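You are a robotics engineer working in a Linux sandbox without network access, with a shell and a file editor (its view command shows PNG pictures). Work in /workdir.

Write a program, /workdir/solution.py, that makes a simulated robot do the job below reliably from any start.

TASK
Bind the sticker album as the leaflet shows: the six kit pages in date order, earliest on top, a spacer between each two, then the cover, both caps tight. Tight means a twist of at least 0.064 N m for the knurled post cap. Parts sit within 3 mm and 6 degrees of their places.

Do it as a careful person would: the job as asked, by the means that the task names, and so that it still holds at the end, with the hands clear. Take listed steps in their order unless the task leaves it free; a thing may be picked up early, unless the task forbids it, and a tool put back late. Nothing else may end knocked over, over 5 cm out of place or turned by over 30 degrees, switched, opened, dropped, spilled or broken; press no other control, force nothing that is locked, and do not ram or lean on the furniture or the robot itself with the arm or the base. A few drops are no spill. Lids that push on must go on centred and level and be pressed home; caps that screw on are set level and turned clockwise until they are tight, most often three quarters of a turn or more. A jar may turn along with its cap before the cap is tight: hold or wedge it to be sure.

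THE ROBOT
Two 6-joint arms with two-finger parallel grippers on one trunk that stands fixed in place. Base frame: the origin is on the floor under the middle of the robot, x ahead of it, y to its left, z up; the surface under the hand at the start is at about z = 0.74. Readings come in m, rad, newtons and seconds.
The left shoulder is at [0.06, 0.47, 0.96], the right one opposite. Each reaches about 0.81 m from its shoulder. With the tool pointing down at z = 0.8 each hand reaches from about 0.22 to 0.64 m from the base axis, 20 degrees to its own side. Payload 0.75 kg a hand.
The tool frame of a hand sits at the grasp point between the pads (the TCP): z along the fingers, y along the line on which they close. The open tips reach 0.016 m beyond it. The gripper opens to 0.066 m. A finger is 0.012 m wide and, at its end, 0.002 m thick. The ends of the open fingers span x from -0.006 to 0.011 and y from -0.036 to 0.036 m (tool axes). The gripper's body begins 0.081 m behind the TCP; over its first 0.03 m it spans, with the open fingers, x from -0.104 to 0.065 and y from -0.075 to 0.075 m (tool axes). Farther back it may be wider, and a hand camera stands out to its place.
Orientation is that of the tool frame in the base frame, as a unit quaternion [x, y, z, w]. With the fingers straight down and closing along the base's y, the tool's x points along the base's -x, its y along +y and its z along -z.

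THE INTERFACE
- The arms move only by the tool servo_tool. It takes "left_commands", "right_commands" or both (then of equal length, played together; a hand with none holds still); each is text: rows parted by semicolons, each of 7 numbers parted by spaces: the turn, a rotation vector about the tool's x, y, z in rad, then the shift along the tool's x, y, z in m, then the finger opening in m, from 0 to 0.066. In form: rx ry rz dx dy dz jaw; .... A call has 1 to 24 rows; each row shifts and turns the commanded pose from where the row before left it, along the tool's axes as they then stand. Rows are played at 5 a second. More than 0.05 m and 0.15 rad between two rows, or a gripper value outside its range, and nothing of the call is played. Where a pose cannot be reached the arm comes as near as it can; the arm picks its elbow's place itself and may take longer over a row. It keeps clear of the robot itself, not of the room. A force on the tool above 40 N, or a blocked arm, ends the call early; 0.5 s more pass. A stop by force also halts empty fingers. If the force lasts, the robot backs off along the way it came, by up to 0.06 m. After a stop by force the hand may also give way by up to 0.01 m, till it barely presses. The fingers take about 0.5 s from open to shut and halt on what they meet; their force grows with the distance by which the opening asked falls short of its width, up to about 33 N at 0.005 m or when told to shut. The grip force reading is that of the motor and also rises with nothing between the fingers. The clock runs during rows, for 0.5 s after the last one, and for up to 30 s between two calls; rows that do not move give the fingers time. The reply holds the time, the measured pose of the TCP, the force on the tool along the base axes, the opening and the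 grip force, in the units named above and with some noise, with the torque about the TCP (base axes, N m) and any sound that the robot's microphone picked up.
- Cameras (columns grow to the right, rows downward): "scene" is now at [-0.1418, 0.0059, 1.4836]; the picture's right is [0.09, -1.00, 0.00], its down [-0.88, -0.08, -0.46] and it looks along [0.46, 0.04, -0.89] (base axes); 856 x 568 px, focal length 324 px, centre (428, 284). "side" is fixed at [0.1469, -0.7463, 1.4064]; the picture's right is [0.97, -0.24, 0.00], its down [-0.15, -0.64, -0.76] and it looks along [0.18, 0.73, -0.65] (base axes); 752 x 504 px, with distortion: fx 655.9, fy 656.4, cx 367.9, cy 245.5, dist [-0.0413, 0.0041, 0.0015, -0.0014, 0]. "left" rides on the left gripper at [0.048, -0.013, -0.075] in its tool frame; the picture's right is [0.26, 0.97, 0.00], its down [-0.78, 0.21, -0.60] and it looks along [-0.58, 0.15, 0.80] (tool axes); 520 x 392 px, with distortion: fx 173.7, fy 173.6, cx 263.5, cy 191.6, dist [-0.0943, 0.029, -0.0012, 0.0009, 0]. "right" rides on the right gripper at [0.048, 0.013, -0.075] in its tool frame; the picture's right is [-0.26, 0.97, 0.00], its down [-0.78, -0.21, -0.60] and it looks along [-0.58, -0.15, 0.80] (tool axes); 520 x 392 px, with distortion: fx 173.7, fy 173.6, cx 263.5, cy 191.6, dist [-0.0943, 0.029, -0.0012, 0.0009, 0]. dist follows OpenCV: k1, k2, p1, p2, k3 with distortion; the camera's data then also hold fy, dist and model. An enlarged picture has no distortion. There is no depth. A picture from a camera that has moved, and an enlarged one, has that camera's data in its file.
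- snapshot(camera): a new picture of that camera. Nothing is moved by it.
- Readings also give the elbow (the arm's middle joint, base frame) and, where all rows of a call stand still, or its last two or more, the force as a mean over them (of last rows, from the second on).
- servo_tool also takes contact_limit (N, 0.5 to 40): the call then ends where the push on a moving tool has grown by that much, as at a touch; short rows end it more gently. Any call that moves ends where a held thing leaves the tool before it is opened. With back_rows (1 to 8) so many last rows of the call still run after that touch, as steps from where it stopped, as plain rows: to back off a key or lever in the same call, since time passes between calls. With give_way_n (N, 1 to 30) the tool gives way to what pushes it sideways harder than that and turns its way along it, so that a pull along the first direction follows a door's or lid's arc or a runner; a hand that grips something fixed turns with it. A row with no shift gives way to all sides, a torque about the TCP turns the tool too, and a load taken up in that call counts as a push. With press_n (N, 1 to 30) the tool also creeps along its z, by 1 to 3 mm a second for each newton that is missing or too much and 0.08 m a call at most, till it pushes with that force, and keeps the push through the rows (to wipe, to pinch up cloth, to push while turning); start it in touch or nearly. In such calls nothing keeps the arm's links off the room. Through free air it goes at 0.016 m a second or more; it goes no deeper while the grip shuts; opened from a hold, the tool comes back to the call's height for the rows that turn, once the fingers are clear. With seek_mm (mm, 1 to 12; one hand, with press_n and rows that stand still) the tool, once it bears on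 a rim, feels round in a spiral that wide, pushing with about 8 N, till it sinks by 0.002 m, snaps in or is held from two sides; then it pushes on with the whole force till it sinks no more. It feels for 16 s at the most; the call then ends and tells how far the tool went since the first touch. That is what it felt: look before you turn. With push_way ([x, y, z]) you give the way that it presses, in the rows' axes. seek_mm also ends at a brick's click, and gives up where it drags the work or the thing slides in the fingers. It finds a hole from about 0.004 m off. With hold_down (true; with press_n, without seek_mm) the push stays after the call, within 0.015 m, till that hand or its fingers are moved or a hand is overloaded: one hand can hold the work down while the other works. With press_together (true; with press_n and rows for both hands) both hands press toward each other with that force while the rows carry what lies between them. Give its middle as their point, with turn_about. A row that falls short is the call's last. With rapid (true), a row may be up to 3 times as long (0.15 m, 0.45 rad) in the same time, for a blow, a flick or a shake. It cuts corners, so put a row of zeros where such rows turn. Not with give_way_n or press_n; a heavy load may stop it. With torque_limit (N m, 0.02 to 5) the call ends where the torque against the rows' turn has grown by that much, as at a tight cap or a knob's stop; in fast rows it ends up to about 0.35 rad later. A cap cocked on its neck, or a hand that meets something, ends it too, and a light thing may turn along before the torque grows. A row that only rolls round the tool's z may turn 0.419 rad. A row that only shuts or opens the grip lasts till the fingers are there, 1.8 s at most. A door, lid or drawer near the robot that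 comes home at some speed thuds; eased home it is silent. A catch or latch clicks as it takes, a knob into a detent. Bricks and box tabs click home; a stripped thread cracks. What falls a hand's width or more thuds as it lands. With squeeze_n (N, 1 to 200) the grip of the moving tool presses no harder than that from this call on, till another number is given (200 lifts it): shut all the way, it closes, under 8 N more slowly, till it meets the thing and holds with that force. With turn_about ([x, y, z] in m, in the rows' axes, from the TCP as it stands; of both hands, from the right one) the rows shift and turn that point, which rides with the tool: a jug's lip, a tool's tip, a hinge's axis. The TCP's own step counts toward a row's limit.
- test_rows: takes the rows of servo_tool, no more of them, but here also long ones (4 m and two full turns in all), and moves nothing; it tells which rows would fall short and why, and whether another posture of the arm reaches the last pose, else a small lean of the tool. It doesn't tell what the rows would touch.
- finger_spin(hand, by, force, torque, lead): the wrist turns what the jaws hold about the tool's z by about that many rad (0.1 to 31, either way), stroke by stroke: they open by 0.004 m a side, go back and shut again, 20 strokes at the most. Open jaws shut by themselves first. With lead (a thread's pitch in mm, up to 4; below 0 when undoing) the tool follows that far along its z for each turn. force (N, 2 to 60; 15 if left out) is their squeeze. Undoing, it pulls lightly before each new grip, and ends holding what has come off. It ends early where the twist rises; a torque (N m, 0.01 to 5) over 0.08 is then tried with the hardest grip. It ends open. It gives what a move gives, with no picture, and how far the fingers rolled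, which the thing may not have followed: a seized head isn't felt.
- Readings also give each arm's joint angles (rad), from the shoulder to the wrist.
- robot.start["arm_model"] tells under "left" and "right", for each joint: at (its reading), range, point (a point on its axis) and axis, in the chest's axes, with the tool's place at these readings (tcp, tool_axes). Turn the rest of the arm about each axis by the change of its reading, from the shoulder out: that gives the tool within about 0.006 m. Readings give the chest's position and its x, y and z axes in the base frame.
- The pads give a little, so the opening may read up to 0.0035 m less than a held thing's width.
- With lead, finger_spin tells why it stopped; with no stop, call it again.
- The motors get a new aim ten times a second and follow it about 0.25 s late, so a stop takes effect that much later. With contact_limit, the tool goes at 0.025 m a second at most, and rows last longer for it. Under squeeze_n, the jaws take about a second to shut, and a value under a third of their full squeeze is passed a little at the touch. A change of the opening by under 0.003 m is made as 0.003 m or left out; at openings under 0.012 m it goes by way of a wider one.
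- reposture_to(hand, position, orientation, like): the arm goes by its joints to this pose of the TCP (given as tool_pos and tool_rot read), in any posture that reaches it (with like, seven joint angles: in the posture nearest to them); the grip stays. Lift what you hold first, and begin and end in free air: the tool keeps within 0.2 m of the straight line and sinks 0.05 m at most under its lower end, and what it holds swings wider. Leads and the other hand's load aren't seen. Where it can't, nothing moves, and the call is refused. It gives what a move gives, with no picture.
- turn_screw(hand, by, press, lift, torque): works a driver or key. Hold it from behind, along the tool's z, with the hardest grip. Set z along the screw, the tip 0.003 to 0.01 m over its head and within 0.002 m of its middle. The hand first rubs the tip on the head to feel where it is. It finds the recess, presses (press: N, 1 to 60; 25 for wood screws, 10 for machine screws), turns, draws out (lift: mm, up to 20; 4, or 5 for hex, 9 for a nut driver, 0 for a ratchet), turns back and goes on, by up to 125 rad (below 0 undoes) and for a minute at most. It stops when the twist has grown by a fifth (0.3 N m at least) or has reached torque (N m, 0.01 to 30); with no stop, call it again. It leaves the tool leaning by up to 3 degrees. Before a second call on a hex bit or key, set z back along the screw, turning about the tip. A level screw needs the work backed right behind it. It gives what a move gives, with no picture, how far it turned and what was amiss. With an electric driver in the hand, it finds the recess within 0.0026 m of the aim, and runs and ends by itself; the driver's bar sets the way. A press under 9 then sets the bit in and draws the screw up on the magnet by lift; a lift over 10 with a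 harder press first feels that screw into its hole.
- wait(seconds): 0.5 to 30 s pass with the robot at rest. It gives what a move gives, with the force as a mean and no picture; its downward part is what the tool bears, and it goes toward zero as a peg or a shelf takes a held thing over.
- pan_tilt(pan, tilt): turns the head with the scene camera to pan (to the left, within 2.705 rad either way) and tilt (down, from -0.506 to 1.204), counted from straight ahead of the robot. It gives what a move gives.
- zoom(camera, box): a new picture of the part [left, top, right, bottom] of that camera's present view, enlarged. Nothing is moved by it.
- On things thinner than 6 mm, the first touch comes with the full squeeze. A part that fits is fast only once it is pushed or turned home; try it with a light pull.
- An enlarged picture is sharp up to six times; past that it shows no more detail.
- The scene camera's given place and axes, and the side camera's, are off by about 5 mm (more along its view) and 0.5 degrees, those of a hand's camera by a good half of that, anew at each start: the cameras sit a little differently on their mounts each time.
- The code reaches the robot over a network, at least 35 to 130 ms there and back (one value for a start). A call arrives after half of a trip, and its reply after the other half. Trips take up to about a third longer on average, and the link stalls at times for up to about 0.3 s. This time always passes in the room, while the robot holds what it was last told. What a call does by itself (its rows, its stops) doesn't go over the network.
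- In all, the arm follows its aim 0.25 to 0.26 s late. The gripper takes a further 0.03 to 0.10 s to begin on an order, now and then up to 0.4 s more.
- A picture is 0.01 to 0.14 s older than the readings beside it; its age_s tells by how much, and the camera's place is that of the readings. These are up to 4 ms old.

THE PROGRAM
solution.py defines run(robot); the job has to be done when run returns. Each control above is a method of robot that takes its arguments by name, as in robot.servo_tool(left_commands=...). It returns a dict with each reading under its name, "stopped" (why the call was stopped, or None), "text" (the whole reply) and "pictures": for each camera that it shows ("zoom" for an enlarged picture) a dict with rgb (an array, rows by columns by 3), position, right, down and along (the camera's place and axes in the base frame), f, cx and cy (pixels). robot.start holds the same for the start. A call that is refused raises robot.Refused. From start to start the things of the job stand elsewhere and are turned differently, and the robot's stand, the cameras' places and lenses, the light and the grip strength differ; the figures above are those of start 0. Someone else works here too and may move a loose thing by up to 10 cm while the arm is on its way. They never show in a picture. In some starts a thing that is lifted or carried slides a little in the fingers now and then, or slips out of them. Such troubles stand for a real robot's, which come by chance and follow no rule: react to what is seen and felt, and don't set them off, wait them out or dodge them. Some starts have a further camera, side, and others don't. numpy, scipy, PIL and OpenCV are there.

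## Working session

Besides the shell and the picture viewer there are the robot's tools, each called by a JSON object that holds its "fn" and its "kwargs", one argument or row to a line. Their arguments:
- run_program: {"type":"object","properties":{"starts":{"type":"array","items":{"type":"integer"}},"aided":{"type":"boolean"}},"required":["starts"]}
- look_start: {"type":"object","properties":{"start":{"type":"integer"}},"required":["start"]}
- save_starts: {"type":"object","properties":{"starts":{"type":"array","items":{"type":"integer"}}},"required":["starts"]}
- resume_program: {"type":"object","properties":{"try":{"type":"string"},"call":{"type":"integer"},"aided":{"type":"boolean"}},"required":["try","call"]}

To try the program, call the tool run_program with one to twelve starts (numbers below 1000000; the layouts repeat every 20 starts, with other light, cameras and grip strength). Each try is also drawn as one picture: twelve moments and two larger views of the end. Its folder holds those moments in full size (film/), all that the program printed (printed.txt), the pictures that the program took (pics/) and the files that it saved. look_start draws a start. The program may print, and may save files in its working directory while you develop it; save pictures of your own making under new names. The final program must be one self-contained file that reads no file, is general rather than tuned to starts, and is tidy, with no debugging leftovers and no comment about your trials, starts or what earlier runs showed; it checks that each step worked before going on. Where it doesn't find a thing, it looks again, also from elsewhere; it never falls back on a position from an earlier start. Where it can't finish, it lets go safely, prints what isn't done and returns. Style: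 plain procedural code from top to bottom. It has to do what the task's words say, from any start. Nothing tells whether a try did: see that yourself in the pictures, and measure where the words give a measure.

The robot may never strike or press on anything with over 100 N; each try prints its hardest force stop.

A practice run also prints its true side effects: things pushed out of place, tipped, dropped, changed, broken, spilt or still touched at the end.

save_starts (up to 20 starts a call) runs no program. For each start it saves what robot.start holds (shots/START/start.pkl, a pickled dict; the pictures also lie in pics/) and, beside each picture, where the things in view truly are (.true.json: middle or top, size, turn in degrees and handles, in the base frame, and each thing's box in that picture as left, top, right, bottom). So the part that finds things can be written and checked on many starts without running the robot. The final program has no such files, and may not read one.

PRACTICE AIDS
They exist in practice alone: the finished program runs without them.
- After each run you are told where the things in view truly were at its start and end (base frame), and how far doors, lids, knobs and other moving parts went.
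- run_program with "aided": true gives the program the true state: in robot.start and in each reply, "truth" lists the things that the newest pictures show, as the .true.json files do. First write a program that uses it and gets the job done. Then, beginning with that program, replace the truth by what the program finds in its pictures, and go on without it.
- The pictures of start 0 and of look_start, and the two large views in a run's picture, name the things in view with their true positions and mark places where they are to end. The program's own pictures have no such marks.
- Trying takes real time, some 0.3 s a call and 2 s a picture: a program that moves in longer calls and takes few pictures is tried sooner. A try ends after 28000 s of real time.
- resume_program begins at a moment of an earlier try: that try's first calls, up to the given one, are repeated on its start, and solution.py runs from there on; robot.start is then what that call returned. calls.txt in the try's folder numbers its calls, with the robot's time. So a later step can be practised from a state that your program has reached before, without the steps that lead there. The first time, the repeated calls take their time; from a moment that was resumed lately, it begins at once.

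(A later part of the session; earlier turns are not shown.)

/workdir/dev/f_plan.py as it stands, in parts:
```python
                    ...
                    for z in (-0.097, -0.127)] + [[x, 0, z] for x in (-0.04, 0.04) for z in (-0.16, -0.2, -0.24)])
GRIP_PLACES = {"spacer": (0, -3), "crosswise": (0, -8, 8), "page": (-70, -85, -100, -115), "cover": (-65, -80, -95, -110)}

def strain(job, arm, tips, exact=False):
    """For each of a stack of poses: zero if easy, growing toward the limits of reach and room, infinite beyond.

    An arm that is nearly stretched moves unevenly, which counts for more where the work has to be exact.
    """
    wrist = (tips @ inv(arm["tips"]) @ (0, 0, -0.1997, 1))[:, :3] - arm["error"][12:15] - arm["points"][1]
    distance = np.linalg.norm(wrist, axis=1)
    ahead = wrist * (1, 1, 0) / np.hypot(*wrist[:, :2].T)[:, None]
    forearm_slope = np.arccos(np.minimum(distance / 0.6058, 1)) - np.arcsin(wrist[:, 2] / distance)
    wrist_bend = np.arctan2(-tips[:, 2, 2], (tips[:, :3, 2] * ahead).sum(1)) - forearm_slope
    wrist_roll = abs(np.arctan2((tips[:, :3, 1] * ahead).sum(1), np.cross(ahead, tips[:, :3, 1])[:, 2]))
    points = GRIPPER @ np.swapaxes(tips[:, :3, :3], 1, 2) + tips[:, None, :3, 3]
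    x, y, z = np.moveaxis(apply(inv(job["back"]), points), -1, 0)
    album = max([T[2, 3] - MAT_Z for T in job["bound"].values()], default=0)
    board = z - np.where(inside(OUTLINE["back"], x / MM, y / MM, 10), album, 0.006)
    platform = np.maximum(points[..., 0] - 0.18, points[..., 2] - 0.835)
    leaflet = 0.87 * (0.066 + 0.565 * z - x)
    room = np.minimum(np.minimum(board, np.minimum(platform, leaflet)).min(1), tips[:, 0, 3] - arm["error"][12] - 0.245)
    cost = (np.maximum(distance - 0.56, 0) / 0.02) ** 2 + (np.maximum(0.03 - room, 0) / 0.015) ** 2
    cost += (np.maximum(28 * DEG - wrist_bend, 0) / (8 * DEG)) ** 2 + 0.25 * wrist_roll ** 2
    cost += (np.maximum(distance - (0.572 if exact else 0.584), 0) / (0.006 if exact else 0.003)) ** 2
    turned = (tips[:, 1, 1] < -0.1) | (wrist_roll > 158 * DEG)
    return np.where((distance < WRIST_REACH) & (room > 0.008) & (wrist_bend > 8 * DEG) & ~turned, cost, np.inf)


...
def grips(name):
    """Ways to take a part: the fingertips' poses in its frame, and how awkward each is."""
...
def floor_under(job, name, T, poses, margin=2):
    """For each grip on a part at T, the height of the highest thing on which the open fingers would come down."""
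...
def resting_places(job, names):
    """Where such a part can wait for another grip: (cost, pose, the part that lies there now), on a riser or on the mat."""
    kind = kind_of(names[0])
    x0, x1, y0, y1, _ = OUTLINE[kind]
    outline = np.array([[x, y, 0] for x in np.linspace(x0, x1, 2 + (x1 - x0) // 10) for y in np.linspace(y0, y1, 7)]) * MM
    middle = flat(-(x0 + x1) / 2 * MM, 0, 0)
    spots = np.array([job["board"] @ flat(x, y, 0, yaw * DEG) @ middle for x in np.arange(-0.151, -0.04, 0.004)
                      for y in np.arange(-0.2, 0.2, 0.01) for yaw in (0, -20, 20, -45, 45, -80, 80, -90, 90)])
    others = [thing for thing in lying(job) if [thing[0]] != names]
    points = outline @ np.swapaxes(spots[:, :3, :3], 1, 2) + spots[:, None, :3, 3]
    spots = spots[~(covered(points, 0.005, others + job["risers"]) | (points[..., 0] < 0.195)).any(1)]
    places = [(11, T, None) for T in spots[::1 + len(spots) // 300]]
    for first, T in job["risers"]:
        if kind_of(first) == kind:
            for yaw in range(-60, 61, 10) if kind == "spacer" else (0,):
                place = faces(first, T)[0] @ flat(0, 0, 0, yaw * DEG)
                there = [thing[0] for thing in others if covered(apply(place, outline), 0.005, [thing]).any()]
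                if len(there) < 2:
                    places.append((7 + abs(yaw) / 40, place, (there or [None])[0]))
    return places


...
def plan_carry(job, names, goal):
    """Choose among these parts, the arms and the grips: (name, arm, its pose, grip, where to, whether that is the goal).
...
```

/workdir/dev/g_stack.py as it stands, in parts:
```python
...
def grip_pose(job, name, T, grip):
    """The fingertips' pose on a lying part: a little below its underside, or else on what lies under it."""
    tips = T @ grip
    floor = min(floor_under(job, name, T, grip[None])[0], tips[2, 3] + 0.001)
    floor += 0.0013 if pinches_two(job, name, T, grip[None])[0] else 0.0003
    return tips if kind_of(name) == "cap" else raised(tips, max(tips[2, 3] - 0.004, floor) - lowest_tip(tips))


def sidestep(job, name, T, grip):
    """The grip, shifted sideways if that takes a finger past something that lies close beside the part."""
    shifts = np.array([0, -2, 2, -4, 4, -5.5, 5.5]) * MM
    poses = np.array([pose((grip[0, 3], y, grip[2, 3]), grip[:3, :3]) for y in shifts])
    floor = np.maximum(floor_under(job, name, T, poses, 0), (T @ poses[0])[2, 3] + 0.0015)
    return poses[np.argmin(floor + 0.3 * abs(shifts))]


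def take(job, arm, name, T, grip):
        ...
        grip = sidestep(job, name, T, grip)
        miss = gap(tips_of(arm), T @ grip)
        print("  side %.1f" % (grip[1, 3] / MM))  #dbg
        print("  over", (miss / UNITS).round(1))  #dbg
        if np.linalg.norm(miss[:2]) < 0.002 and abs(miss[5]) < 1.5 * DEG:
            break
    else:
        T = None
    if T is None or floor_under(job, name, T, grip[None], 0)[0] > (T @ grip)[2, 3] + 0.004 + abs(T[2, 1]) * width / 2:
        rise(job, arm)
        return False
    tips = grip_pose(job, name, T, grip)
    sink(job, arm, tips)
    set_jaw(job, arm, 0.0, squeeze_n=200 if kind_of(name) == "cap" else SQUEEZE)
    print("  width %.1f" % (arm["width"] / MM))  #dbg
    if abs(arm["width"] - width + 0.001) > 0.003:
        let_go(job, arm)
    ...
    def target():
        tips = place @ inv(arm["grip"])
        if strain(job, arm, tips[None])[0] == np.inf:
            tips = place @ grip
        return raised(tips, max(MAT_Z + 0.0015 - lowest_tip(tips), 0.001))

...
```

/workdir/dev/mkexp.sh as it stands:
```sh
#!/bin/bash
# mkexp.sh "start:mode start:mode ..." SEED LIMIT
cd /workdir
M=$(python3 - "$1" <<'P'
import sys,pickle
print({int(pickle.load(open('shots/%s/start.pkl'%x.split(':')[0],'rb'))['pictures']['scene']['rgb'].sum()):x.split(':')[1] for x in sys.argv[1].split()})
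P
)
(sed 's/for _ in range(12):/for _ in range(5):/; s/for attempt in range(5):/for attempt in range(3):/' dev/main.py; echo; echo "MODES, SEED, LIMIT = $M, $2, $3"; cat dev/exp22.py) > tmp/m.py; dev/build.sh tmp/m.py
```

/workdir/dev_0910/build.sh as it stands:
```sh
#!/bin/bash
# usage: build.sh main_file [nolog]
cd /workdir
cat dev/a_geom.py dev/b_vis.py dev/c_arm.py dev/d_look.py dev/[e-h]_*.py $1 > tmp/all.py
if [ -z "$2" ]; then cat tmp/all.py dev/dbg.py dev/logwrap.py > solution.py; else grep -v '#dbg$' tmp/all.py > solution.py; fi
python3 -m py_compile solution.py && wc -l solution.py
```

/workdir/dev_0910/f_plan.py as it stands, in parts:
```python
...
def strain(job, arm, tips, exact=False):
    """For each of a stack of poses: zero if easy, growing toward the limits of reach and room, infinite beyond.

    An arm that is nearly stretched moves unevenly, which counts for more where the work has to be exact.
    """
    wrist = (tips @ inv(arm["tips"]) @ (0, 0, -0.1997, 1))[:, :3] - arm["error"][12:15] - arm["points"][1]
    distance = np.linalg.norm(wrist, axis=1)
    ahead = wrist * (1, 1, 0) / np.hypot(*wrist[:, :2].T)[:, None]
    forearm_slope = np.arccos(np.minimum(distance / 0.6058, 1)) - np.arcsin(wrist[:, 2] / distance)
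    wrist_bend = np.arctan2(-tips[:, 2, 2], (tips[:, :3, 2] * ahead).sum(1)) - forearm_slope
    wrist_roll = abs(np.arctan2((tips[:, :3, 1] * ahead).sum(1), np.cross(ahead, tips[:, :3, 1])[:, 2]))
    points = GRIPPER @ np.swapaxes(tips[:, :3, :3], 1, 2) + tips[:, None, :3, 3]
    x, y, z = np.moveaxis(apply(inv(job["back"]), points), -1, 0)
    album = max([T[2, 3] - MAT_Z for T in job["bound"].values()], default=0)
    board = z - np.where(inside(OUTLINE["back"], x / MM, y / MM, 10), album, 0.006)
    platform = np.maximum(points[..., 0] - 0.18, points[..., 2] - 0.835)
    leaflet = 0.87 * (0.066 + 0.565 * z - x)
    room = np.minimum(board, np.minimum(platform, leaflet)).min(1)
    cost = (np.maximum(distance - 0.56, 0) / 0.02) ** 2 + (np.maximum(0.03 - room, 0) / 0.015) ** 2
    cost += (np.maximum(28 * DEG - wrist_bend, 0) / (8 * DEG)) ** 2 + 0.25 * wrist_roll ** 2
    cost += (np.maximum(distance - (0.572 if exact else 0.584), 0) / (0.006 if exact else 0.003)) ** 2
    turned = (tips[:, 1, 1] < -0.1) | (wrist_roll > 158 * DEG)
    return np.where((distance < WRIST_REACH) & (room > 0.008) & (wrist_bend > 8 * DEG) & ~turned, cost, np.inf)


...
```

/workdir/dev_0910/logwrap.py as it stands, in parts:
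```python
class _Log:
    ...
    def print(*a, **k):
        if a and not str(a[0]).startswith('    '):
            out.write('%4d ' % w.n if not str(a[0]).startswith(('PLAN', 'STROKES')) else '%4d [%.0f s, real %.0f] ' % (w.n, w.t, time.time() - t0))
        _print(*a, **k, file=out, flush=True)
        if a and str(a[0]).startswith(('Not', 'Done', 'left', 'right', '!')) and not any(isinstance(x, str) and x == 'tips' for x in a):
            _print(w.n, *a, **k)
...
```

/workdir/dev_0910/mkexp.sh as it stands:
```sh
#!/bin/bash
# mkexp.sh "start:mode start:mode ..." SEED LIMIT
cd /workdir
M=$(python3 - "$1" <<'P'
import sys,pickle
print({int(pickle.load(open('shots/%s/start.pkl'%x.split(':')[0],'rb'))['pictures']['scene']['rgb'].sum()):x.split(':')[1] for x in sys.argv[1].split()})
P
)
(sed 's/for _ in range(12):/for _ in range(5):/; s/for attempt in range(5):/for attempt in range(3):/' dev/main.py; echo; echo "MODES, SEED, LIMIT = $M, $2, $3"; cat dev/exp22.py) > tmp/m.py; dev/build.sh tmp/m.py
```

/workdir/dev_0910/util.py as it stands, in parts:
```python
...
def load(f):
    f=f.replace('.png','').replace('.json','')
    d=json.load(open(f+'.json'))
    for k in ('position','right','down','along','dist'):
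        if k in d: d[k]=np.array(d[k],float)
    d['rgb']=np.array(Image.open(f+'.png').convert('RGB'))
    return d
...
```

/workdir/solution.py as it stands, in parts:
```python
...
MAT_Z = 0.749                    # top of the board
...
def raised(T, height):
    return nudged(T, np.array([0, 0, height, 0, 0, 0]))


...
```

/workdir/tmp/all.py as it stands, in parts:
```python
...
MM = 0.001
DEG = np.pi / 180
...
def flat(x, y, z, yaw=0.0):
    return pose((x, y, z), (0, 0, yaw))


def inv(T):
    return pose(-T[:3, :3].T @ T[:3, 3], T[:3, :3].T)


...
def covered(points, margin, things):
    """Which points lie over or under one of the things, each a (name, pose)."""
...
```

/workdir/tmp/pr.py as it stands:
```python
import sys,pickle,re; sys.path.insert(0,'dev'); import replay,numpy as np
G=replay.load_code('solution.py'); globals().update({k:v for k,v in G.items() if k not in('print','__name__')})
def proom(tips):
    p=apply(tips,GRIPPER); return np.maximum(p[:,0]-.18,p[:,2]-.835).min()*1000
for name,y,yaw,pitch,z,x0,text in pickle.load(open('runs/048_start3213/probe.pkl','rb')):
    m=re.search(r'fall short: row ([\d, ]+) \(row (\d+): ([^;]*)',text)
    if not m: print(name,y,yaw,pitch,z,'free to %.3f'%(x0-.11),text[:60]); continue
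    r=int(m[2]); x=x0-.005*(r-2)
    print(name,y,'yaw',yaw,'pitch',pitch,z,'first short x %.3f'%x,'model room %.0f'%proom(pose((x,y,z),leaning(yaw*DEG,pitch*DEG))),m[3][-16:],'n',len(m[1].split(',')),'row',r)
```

```bash
cd /workdir && python3 - <<'P'
import pickle,numpy as np,re
L=pickle.load(open('runs/047_start3213/log.pkl','rb'))[1]
print(type(L[0]), [type(x) for x in L[0]] if not isinstance(L[0],dict) else L[0].keys())
for i in list(range(32,43))+list(range(47,60)):
    e=L[i]
    name,kw,rep=e[:3]
    if name in('snapshot','zoom'): continue
    t=rep['text'] if isinstance(rep,dict) else str(rep)
    t=re.sub(r'\n(left|right)_(torque|contact_force|gripper_width|grip_force|joint angles|elbow|tool_rot).*','',t)
    t=re.sub(r'\n(chest|head).*','',t)
    print(i,name,{k:(np.round(v,3).tolist() if k=='position' else None) for k,v in kw.items() if k=='position'},t.replace('\n',' ; ')[:520])
P
python3 tmp/pr.py | grep "yaw -\?90 " | head -20
```

```text
<class 'tuple'> [<class 'int'>, <class 'str'>, <class 'dict'>, <class 'dict'>]
right 0.055 yaw -90 pitch 0 0.745 first short x 0.230 model room 7 the robot's body n 11 row 14
right 0.055 yaw -90 pitch 0 0.76 first short x 0.230 model room 22 the robot's body n 11 row 14
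right 0.055 yaw 90 pitch 0 0.745 first short x 0.230 model room 7 the robot's body n 11 row 14
right 0.055 yaw 90 pitch 0 0.76 first short x 0.230 model room 22 the robot's body n 11 row 14
right 0.055 yaw -90 pitch 15 0.745 first short x 0.295 model room 40 arm is stretched n 24 row 1
right 0.055 yaw -90 pitch 15 0.76 first short x 0.295 model room 40 arm is stretched n 24 row 1
right 0.055 yaw 90 pitch 15 0.745 first short x 0.245 model room -10 the robot's body n 14 row 11
right 0.055 yaw 90 pitch 15 0.76 first short x 0.230 model room 2 the robot's body n 11 row 14
right -0.1 yaw -90 pitch 0 0.745 first short x 0.230 model room 7 the robot's body n 11 row 14
right -0.1 yaw -90 pitch 0 0.76 first short x 0.230 model room 22 the robot's body n 11 row 14
right -0.1 yaw 90 pitch 0 0.745 first short x 0.230 model room 7 the robot's body n 11 row 14
right -0.1 yaw 90 pitch 0 0.76 first short x 0.230 model room 22 the robot's body n 11 row 14
right -0.1 yaw -90 pitch 15 0.745 first short x 0.245 model room -10 the robot's body n 14 row 11
right -0.1 yaw -90 pitch 15 0.76 first short x 0.230 model room 2 the robot's body n 11 row 14
right -0.1 yaw 90 pitch 15 0.745 first short x 0.245 model room -10 the robot's body n 14 row 11
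right -0.1 yaw 90 pitch 15 0.76 first short x 0.230 model room 2 the robot's body n 11 row 14
right -0.3 yaw -90 pitch 0 0.745 first short x 0.245 model room 7 the robot's body n 14 row 11
right -0.3 yaw -90 pitch 0 0.76 first short x 0.230 model room 22 the robot's body n 11 row 14
right -0.3 yaw 90 pitch 0 0.745 first short x 0.245 model room 7 the robot's body n 14 row 11
right -0.3 yaw 90 pitch 0 0.76 first short x 0.230 model room 22 the robot's body n 11 row 14Traceback (most recent call last):
  File "<stdin>", line 8, in <module>
KeyError: 'text'
```

```bash
cd /workdir && python3 - <<'P'
import pickle,numpy as np,re
L=pickle.load(open('runs/047_start3213/log.pkl','rb'))[1]
for e in L[30:62]:
    n,name,kw,rep=e
    if name in('snapshot','zoom'): continue
    print(n,name,np.round(kw['position'],3) if 'position' in kw else '', {k:(np.round(v,3).tolist() if 'pos' in k else str(v)[:200]) for k,v in rep.items() if k in('left_tool_pos','right_tool_pos','stopped','refused','note','error')}, [k for k in rep if not k.startswith(('left','right','chest','head'))] if n==34 else '')
P
sed -n 33,56p runs/047_start3213/calls.txt | cut -c1-330
```

```text
31 servo_tool  {'stopped': 'None', 'left_tool_pos': [0.236, 0.05, 0.826], 'right_tool_pos': [0.276, -0.501, 0.99]} 
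34 servo_tool  {'stopped': 'None', 'left_tool_pos': [0.244, 0.05, 0.797], 'right_tool_pos': [0.276, -0.501, 0.99]} ['real', 'stopped', 'text', 'time', 'truth']
36 servo_tool  {'stopped': 'None', 'left_tool_pos': [0.236, 0.05, 0.779], 'right_tool_pos': [0.276, -0.501, 0.99]} 
39 servo_tool  {'stopped': 'None', 'left_tool_pos': [0.24, 0.06, 0.784], 'right_tool_pos': [0.276, -0.501, 0.99]} 
41 servo_tool  {'stopped': 'None', 'left_tool_pos': [0.234, 0.051, 0.772], 'right_tool_pos': [0.277, -0.501, 0.99]} 
42 servo_tool  {'stopped': 'None', 'left_tool_pos': [0.233, 0.048, 0.766], 'right_tool_pos': [0.277, -0.501, 0.99]} 
43 servo_tool  {'stopped': 'None', 'left_tool_pos': [0.233, 0.048, 0.766], 'right_tool_pos': [0.277, -0.501, 0.99]} 
44 servo_tool  {'stopped': 'None', 'left_tool_pos': [0.233, 0.048, 0.826], 'right_tool_pos': [0.277, -0.501, 0.99]} 
45 servo_tool  {'stopped': 'None', 'left_tool_pos': [0.269, 0.512, 0.988], 'right_tool_pos': [0.277, -0.501, 0.99]} 
48 servo_tool  {'stopped': 'None', 'left_tool_pos': [0.27, 0.514, 0.99], 'right_tool_pos': [0.239, 0.047, 0.859]} 
50 servo_tool  {'stopped': 'None', 'left_tool_pos': [0.271, 0.514, 0.99], 'right_tool_pos': [0.244, 0.066, 0.797]} 
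52 servo_tool  {'stopped': 'None', 'left_tool_pos': [0.271, 0.514, 0.99], 'right_tool_pos': [0.241, 0.068, 0.791]} 
55 servo_tool  {'stopped': 'None', 'left_tool_pos': [0.271, 0.514, 0.99], 'right_tool_pos': [0.242, 0.07, 0.801]} 
57 servo_tool  {'stopped': 'None', 'left_tool_pos': [0.271, 0.514, 0.99], 'right_tool_pos': [0.239, 0.071, 0.796]} 
60 servo_tool  {'stopped': 'None', 'left_tool_pos': [0.271, 0.514, 0.99], 'right_tool_pos': [0.243, 0.068, 0.803]} 
62 servo_tool  {'stopped': 'None', 'left_tool_pos': [0.271, 0.514, 0.99], 'right_tool_pos': [0.241, 0.07, 0.798]} 
65 servo_tool  {'stopped': 'None', 'left_tool_pos': [0.271, 0.514, 0.99], 'right_tool_pos': [0.241, 0.068, 0.801]} 
67 servo_tool  {'stopped': 'None', 'left_tool_pos': [0.271, 0.514, 0.99], 'right_tool_pos': [0.24, 0.069, 0.796]} 
33 45.6 s zoom
34 47.4 s servo_tool
35 48.6 s servo_tool
36 48.7 s snapshot
37 48.8 s zoom
38 50.6 s servo_tool
39 51.8 s servo_tool
40 52.8 s servo_tool
41 53.9 s servo_tool
42 55.5 s servo_tool
43 59.5 s servo_tool
44 59.6 s zoom
45 59.6 s zoom
46 74.7 s servo_tool
47 74.8 s snapshot
48 77.2 s servo_tool
49 78.2 s servo_tool
50 78.3 s snapshot
51 78.5 s zoom
52 80.2 s servo_tool
53 81.3 s servo_tool
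54 81.4 s snapshot
55 81.6 s zoom
56 83.3 s servo_tool
```

```bash
cd /workdir && python3 - <<'P'
p='dev/f_plan.py'; s=open(p).read()
s=s.replace("""    room = np.minimum(np.minimum(board, np.minimum(platform, leaflet)).min(1), tips[:, 0, 3] - arm["error"][12] - 0.245)
""","""    room = np.minimum(board, np.minimum(platform, leaflet)).min(1)
""")
s=s.replace("""    cost += (np.maximum(28 * DEG - wrist_bend""","""    cost += (np.maximum(NEAREST - tips[:, 0, 3] + arm["error"][12], 0) / 0.005) ** 2
    cost += (np.maximum(28 * DEG - wrist_bend""")
s=s.replace('''GRIP_PLACES = {''','''NEAREST = 0.24                   # an upright hand that comes down any nearer meets the robot's own platform
GRIP_PLACES = {''')
s=s.replace("""    spots = np.array([job["board"] @ flat(x, y, 0, yaw * DEG) @ middle for x in np.arange(-0.151, -0.04, 0.004)
""","""    spots = np.array([job["board"] @ flat(x * MM, y, 0, yaw * DEG) @ middle for x in [*range(-151, -140, 2), *range(-139, -40, 4)]
""")
s=s.replace("""    spots = spots[~(covered(points, 0.005, others + job["risers"]) | (points[..., 0] < 0.195)).any(1)]
    places = [(11, T, None) for T in spots[::1 + len(spots) // 300]]
""","""    spots = spots[~(covered(points, 0.004, others + job["risers"]) | (points[..., 0] < 0.195)).any(1)]
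    spots = spots[::1 + len(spots) // 450]
    near_platform = np.maximum(-0.143 - (inv(job["board"]) @ spots @ inv(middle))[:, 0, 3], 0) / 0.002
    places = [(11 + extra, T, None) for extra, T in zip(near_platform, spots)]
""")
open(p,'w').write(s)
p='dev/g_stack.py'; s=open(p).read()
s=s.replace("shifts = np.array([0, -2, 2, -4, 4, -5.5, 5.5]) * MM","shifts = np.array([0, -2, 2, -3.2, 3.2]) * MM")
open(p,'w').write(s)
P
dev/build.sh dev/main.py; cat > tmp/cs.py <<'P'
import sys,glob; sys.path.insert(0,'dev'); args=sys.argv[1:]; sys.argv=['x']
from plan_test import *
for s in (3213,3219,3201):
    job=pickle.load(open('runs/047_start%d/job.pkl'%s,'rb'))
    first=dict(job['risers']); job['parts']={**first,**{n:T for n,T in job['parts'].items() if 'cap' in n}}; job['bound']={}
    if s==3201: job['parts'].update({'cap 0':job['board']@flat(-.105,-.009,0),'cap 1':job['board']@flat(-.105,-.079,0)})
    for known in (0,1):
        for a in job['arms']:
            a['misses']={'take':0,'thread':0}; a.setdefault('e0',a['error'].copy()); a['error']=a['e0']*known
        t=time.time(); name,arm,T,grip,target,direct=plan_carry(job,['green'],places(job)[0]); print(s,known,(inv(job['board'])@target@grip)[:2,3].round(4),'%.1f s'%(time.time()-t))
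job=pickle.load(open('runs/047_start3207/job.pkl','rb'))
T=job['parts']['purple']; print((inv(job['board'])@T).round(3))
poses=grips('purple')[0]
for g in poses[3::17]:
    h=sidestep(job,'purple',T,g); print(g[0,3],h[1,3],floor_under(job,'purple',T,np.array([g,h]),0)-(T@g)[2,3],0.004+abs(T[2,1])*.028)
P
python3 tmp/cs.py & python3 tmp/pt.py 1 9 8; wait; grep -v "look\|cap score\|parts" runs/047_start3207/debug.txt | tail -25
```

```text
1833 solution.py
1 [ 0.39 -0.07] greL ~(-146,-57,-89) r11 p0 | greR  r11 p0 | broL ~(129,44,0) r137 p18 | capR  r29 p9 | capR  r29 p6
9 [ 0.39 -0.07] greL ~(-146,-37,-89) r11 p0 | greR  r11 p0 | broL ~(129,44,0) r137 p18 | capR  r29 p9 | capR  r25 p3
PLAN green left cost 19.8 x -115 pitch 33 direct yaws -0 -0 d 589
3213 0 [ 0.01 -0.04] 4.7 s
PLAN green left cost 13.1 x -115 pitch 30 direct yaws -0 -0 d 583
3213 1 [ 0.01 -0.04] 4.1 s
PLAN green left cost 18.3 x -70 pitch 0 (array([-0.14, -0.05,  0.  ]), -91)
3219 0 [-0.14  0.02] 4.1 s
PLAN green left cost 18.2 x -70 pitch 0 (array([-0.14, -0.06,  0.  ]), -91)
3219 1 [-0.14  0.01] 4.0 s
PLAN green left cost 18.2 x -70 pitch 0 (array([-0.14, -0.02,  0.  ]), -90)
3201 0 [-0.14  0.05] 2.6 s
PLAN green left cost 18.3 x -70 pitch 0 (array([-0.14, -0.02,  0.  ]), -90)
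3201 1 [-0.14  0.05] 2.8 s
[[ 1.    0.06 -0.01  0.13]
 [-0.05  0.98  0.19 -0.2 ]
 [ 0.02 -0.19  0.98  0.01]
 [ 0.    0.    0.    1.  ]]
-0.07 0.0 [0.01 0.01] 0.009261522958477448
-0.085 0.0 [0.01 0.01] 0.009261522958477448
-0.1 0.0 [0.01 0.01] 0.009261522958477448
-0.115 0.0 [0.01 0.01] 0.009261522958477448
8 [ 0.44 -0.02] greL ~(-56,50,0) r48 p9 | spaR  r23 p42 | spaR  r21 p30 | broL ~(-56,50,0) r48 p9 | spaR  r21 p30 | spaR  r21 p30 | redL ~(-56,50,0) r48 p9 | capR  r26 p27
 123 ! recovered spacer
 123 [161 s, real 403] PLAN purple right cost 0.3 x -70 pitch 9 direct yaws -0 -0 d 542
 130   lying purple 1.00 [ 0.   0.1  0.3  0.2 -0.3  0.1] 0.0
 130   over [ 0.9  1.1 14.8 -0.1 -0.   0.1]
 131   sunk [ 0.9  0.4  0.8  0.2 -0.2  0.3] extra 0.0 [1.2 0.4 1.1]
 132   width 55.2
 135   grip 1.00 [ 0.3 -0.1 -0.1 -0.2 -0.2 -0. ]
 136 ! dropping purple 0.33
 142 SEATED purple 1.00 [ 0.  -0.1 -3.7  0.3  0.  -0.3]
 146 [184 s, real 495] PLAN purple right cost 80.3 x -70 pitch 9 direct yaws -4 -0 d 543
 153   lying purple 1.00 [-2.   0.8  2.8 -0.6 -0.  -0.1] 0.0
 153   over [ 1.8  0.1 15.2  0.9  0.3  0. ]
 157 [218 s, real 539] PLAN purple right cost 83.5 x -70 pitch 9 direct yaws -4 -0 d 543
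 164   lying purple 1.00 [-2.   0.8  2.7 -0.6 -0.1 -0. ] 0.0
 164   over [ 1.5 -0.5 15.6  0.6 -0.1  0. ]
 168 [242 s, real 573] PLAN purple right cost 86.7 x -70 pitch 9 direct yaws -4 -0 d 543
 175   lying purple 1.00 [-2.   0.6  2.7 -0.6 -0.1 -0.1] 0.0
 175   over [ 1.5 -0.  14.9  0.5  0.   0.1]
 179 [265 s, real 604] PLAN purple right cost 89.9 x -70 pitch 9 direct yaws -4 -0 d 543
 186   lying purple 1.00 [-2.   0.8  2.8 -0.7 -0.2 -0.1] 0.0
 186   over [ 2.5 -0.4 15.8  1.   0.  -0.1]
 191   lying purple 1.00 [-0.   0.1 -0.1  0.   0.1  0. ] 0.0
 191   over [ 0.3  0.6 11.8 -0.1 -0.5  0.2]
 195 ! FAILED the purple could not be put on the posts
END sim 292 real 644
```

```bash
cd /workdir && python3 - <<'P'
p='dev/g_stack.py'; s=open(p).read()
s=s.replace("floor = np.maximum(floor_under(job, name, T, poses, 0), (T @ poses[0])","floor = np.maximum(floor_under(job, name, T, poses, -2), (T @ poses[0])")
s=s.replace("floor_under(job, name, T, grip[None], 0)[0] > (T @ grip)[2, 3] + 0.004 +","floor_under(job, name, T, grip[None], -2)[0] > (T @ grip)[2, 3] + 0.004 +")
open(p,'w').write(s)
P
dev/build.sh dev/main.py; grep "^MODES" runs/047_start3207/solution.py; cat > tmp/cs.py <<'P'
import sys,glob; sys.path.insert(0,'dev'); args=sys.argv[1:]; sys.argv=['x']
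from plan_test import *
job=pickle.load(open('runs/047_start3207/job.pkl','rb'))
T=job['parts']['purple']; T=raised(T,0.0027)@flat(-.002,.0007,0); print((inv(job['board'])@T)[:3,3]*1000)
poses=grips('purple')[0]
for g in poses[3::17]:
    h=sidestep(job,'purple',T,g); print(g[0,3],h[1,3],1000*(floor_under(job,'purple',T,np.array([g,h]),-2)-(T@g)[2,3]),0.004+abs(T[2,1])*.028, 1000*((T@g)[2,3]-MAT_Z), 1000*(grip_pose(job,'purple',T,h)[2,3]-MAT_Z))
P
python3 tmp/cs.py
```

```text
1833 solution.py
MODES, SEED, LIMIT = {197494987: 'spacer', 187427066: 'spacer', 157465517: 'cap', 184408462: 'cap', 143743089: 'cap', 197567135: 'cap', 150308649: 'cap', 197043585: 'cap', 171210590: 'page', 172368446: 'page', 168680833: 'page', 173660091: 'page'}, 0, 420
[ 125.08 -198.58    7.59]
-0.07 -0.0032 [ 4.53 -6.47] 0.009261522958477448 6.468045496199948 9.216484281605375
-0.085 0.0 [4.77 4.77] 0.009261522958477448 6.228136625185954 8.375258501051142
-0.1 0.0 [5.01 5.01] 0.009261522958477448 5.98822775417196 8.135349630037148
-0.115 0.0 [5.25 5.25] 0.009261522958477448 5.748318883157966 7.8954407590231535
```

```bash
cd /workdir && dev/mkexp.sh "3213:page 3207:page 3201:page 3206:page 3209:page 3203:cap 3204:cap 3205:cap 3208:cap 3210:cap" 0 420
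```

```text
1901 solution.py
```

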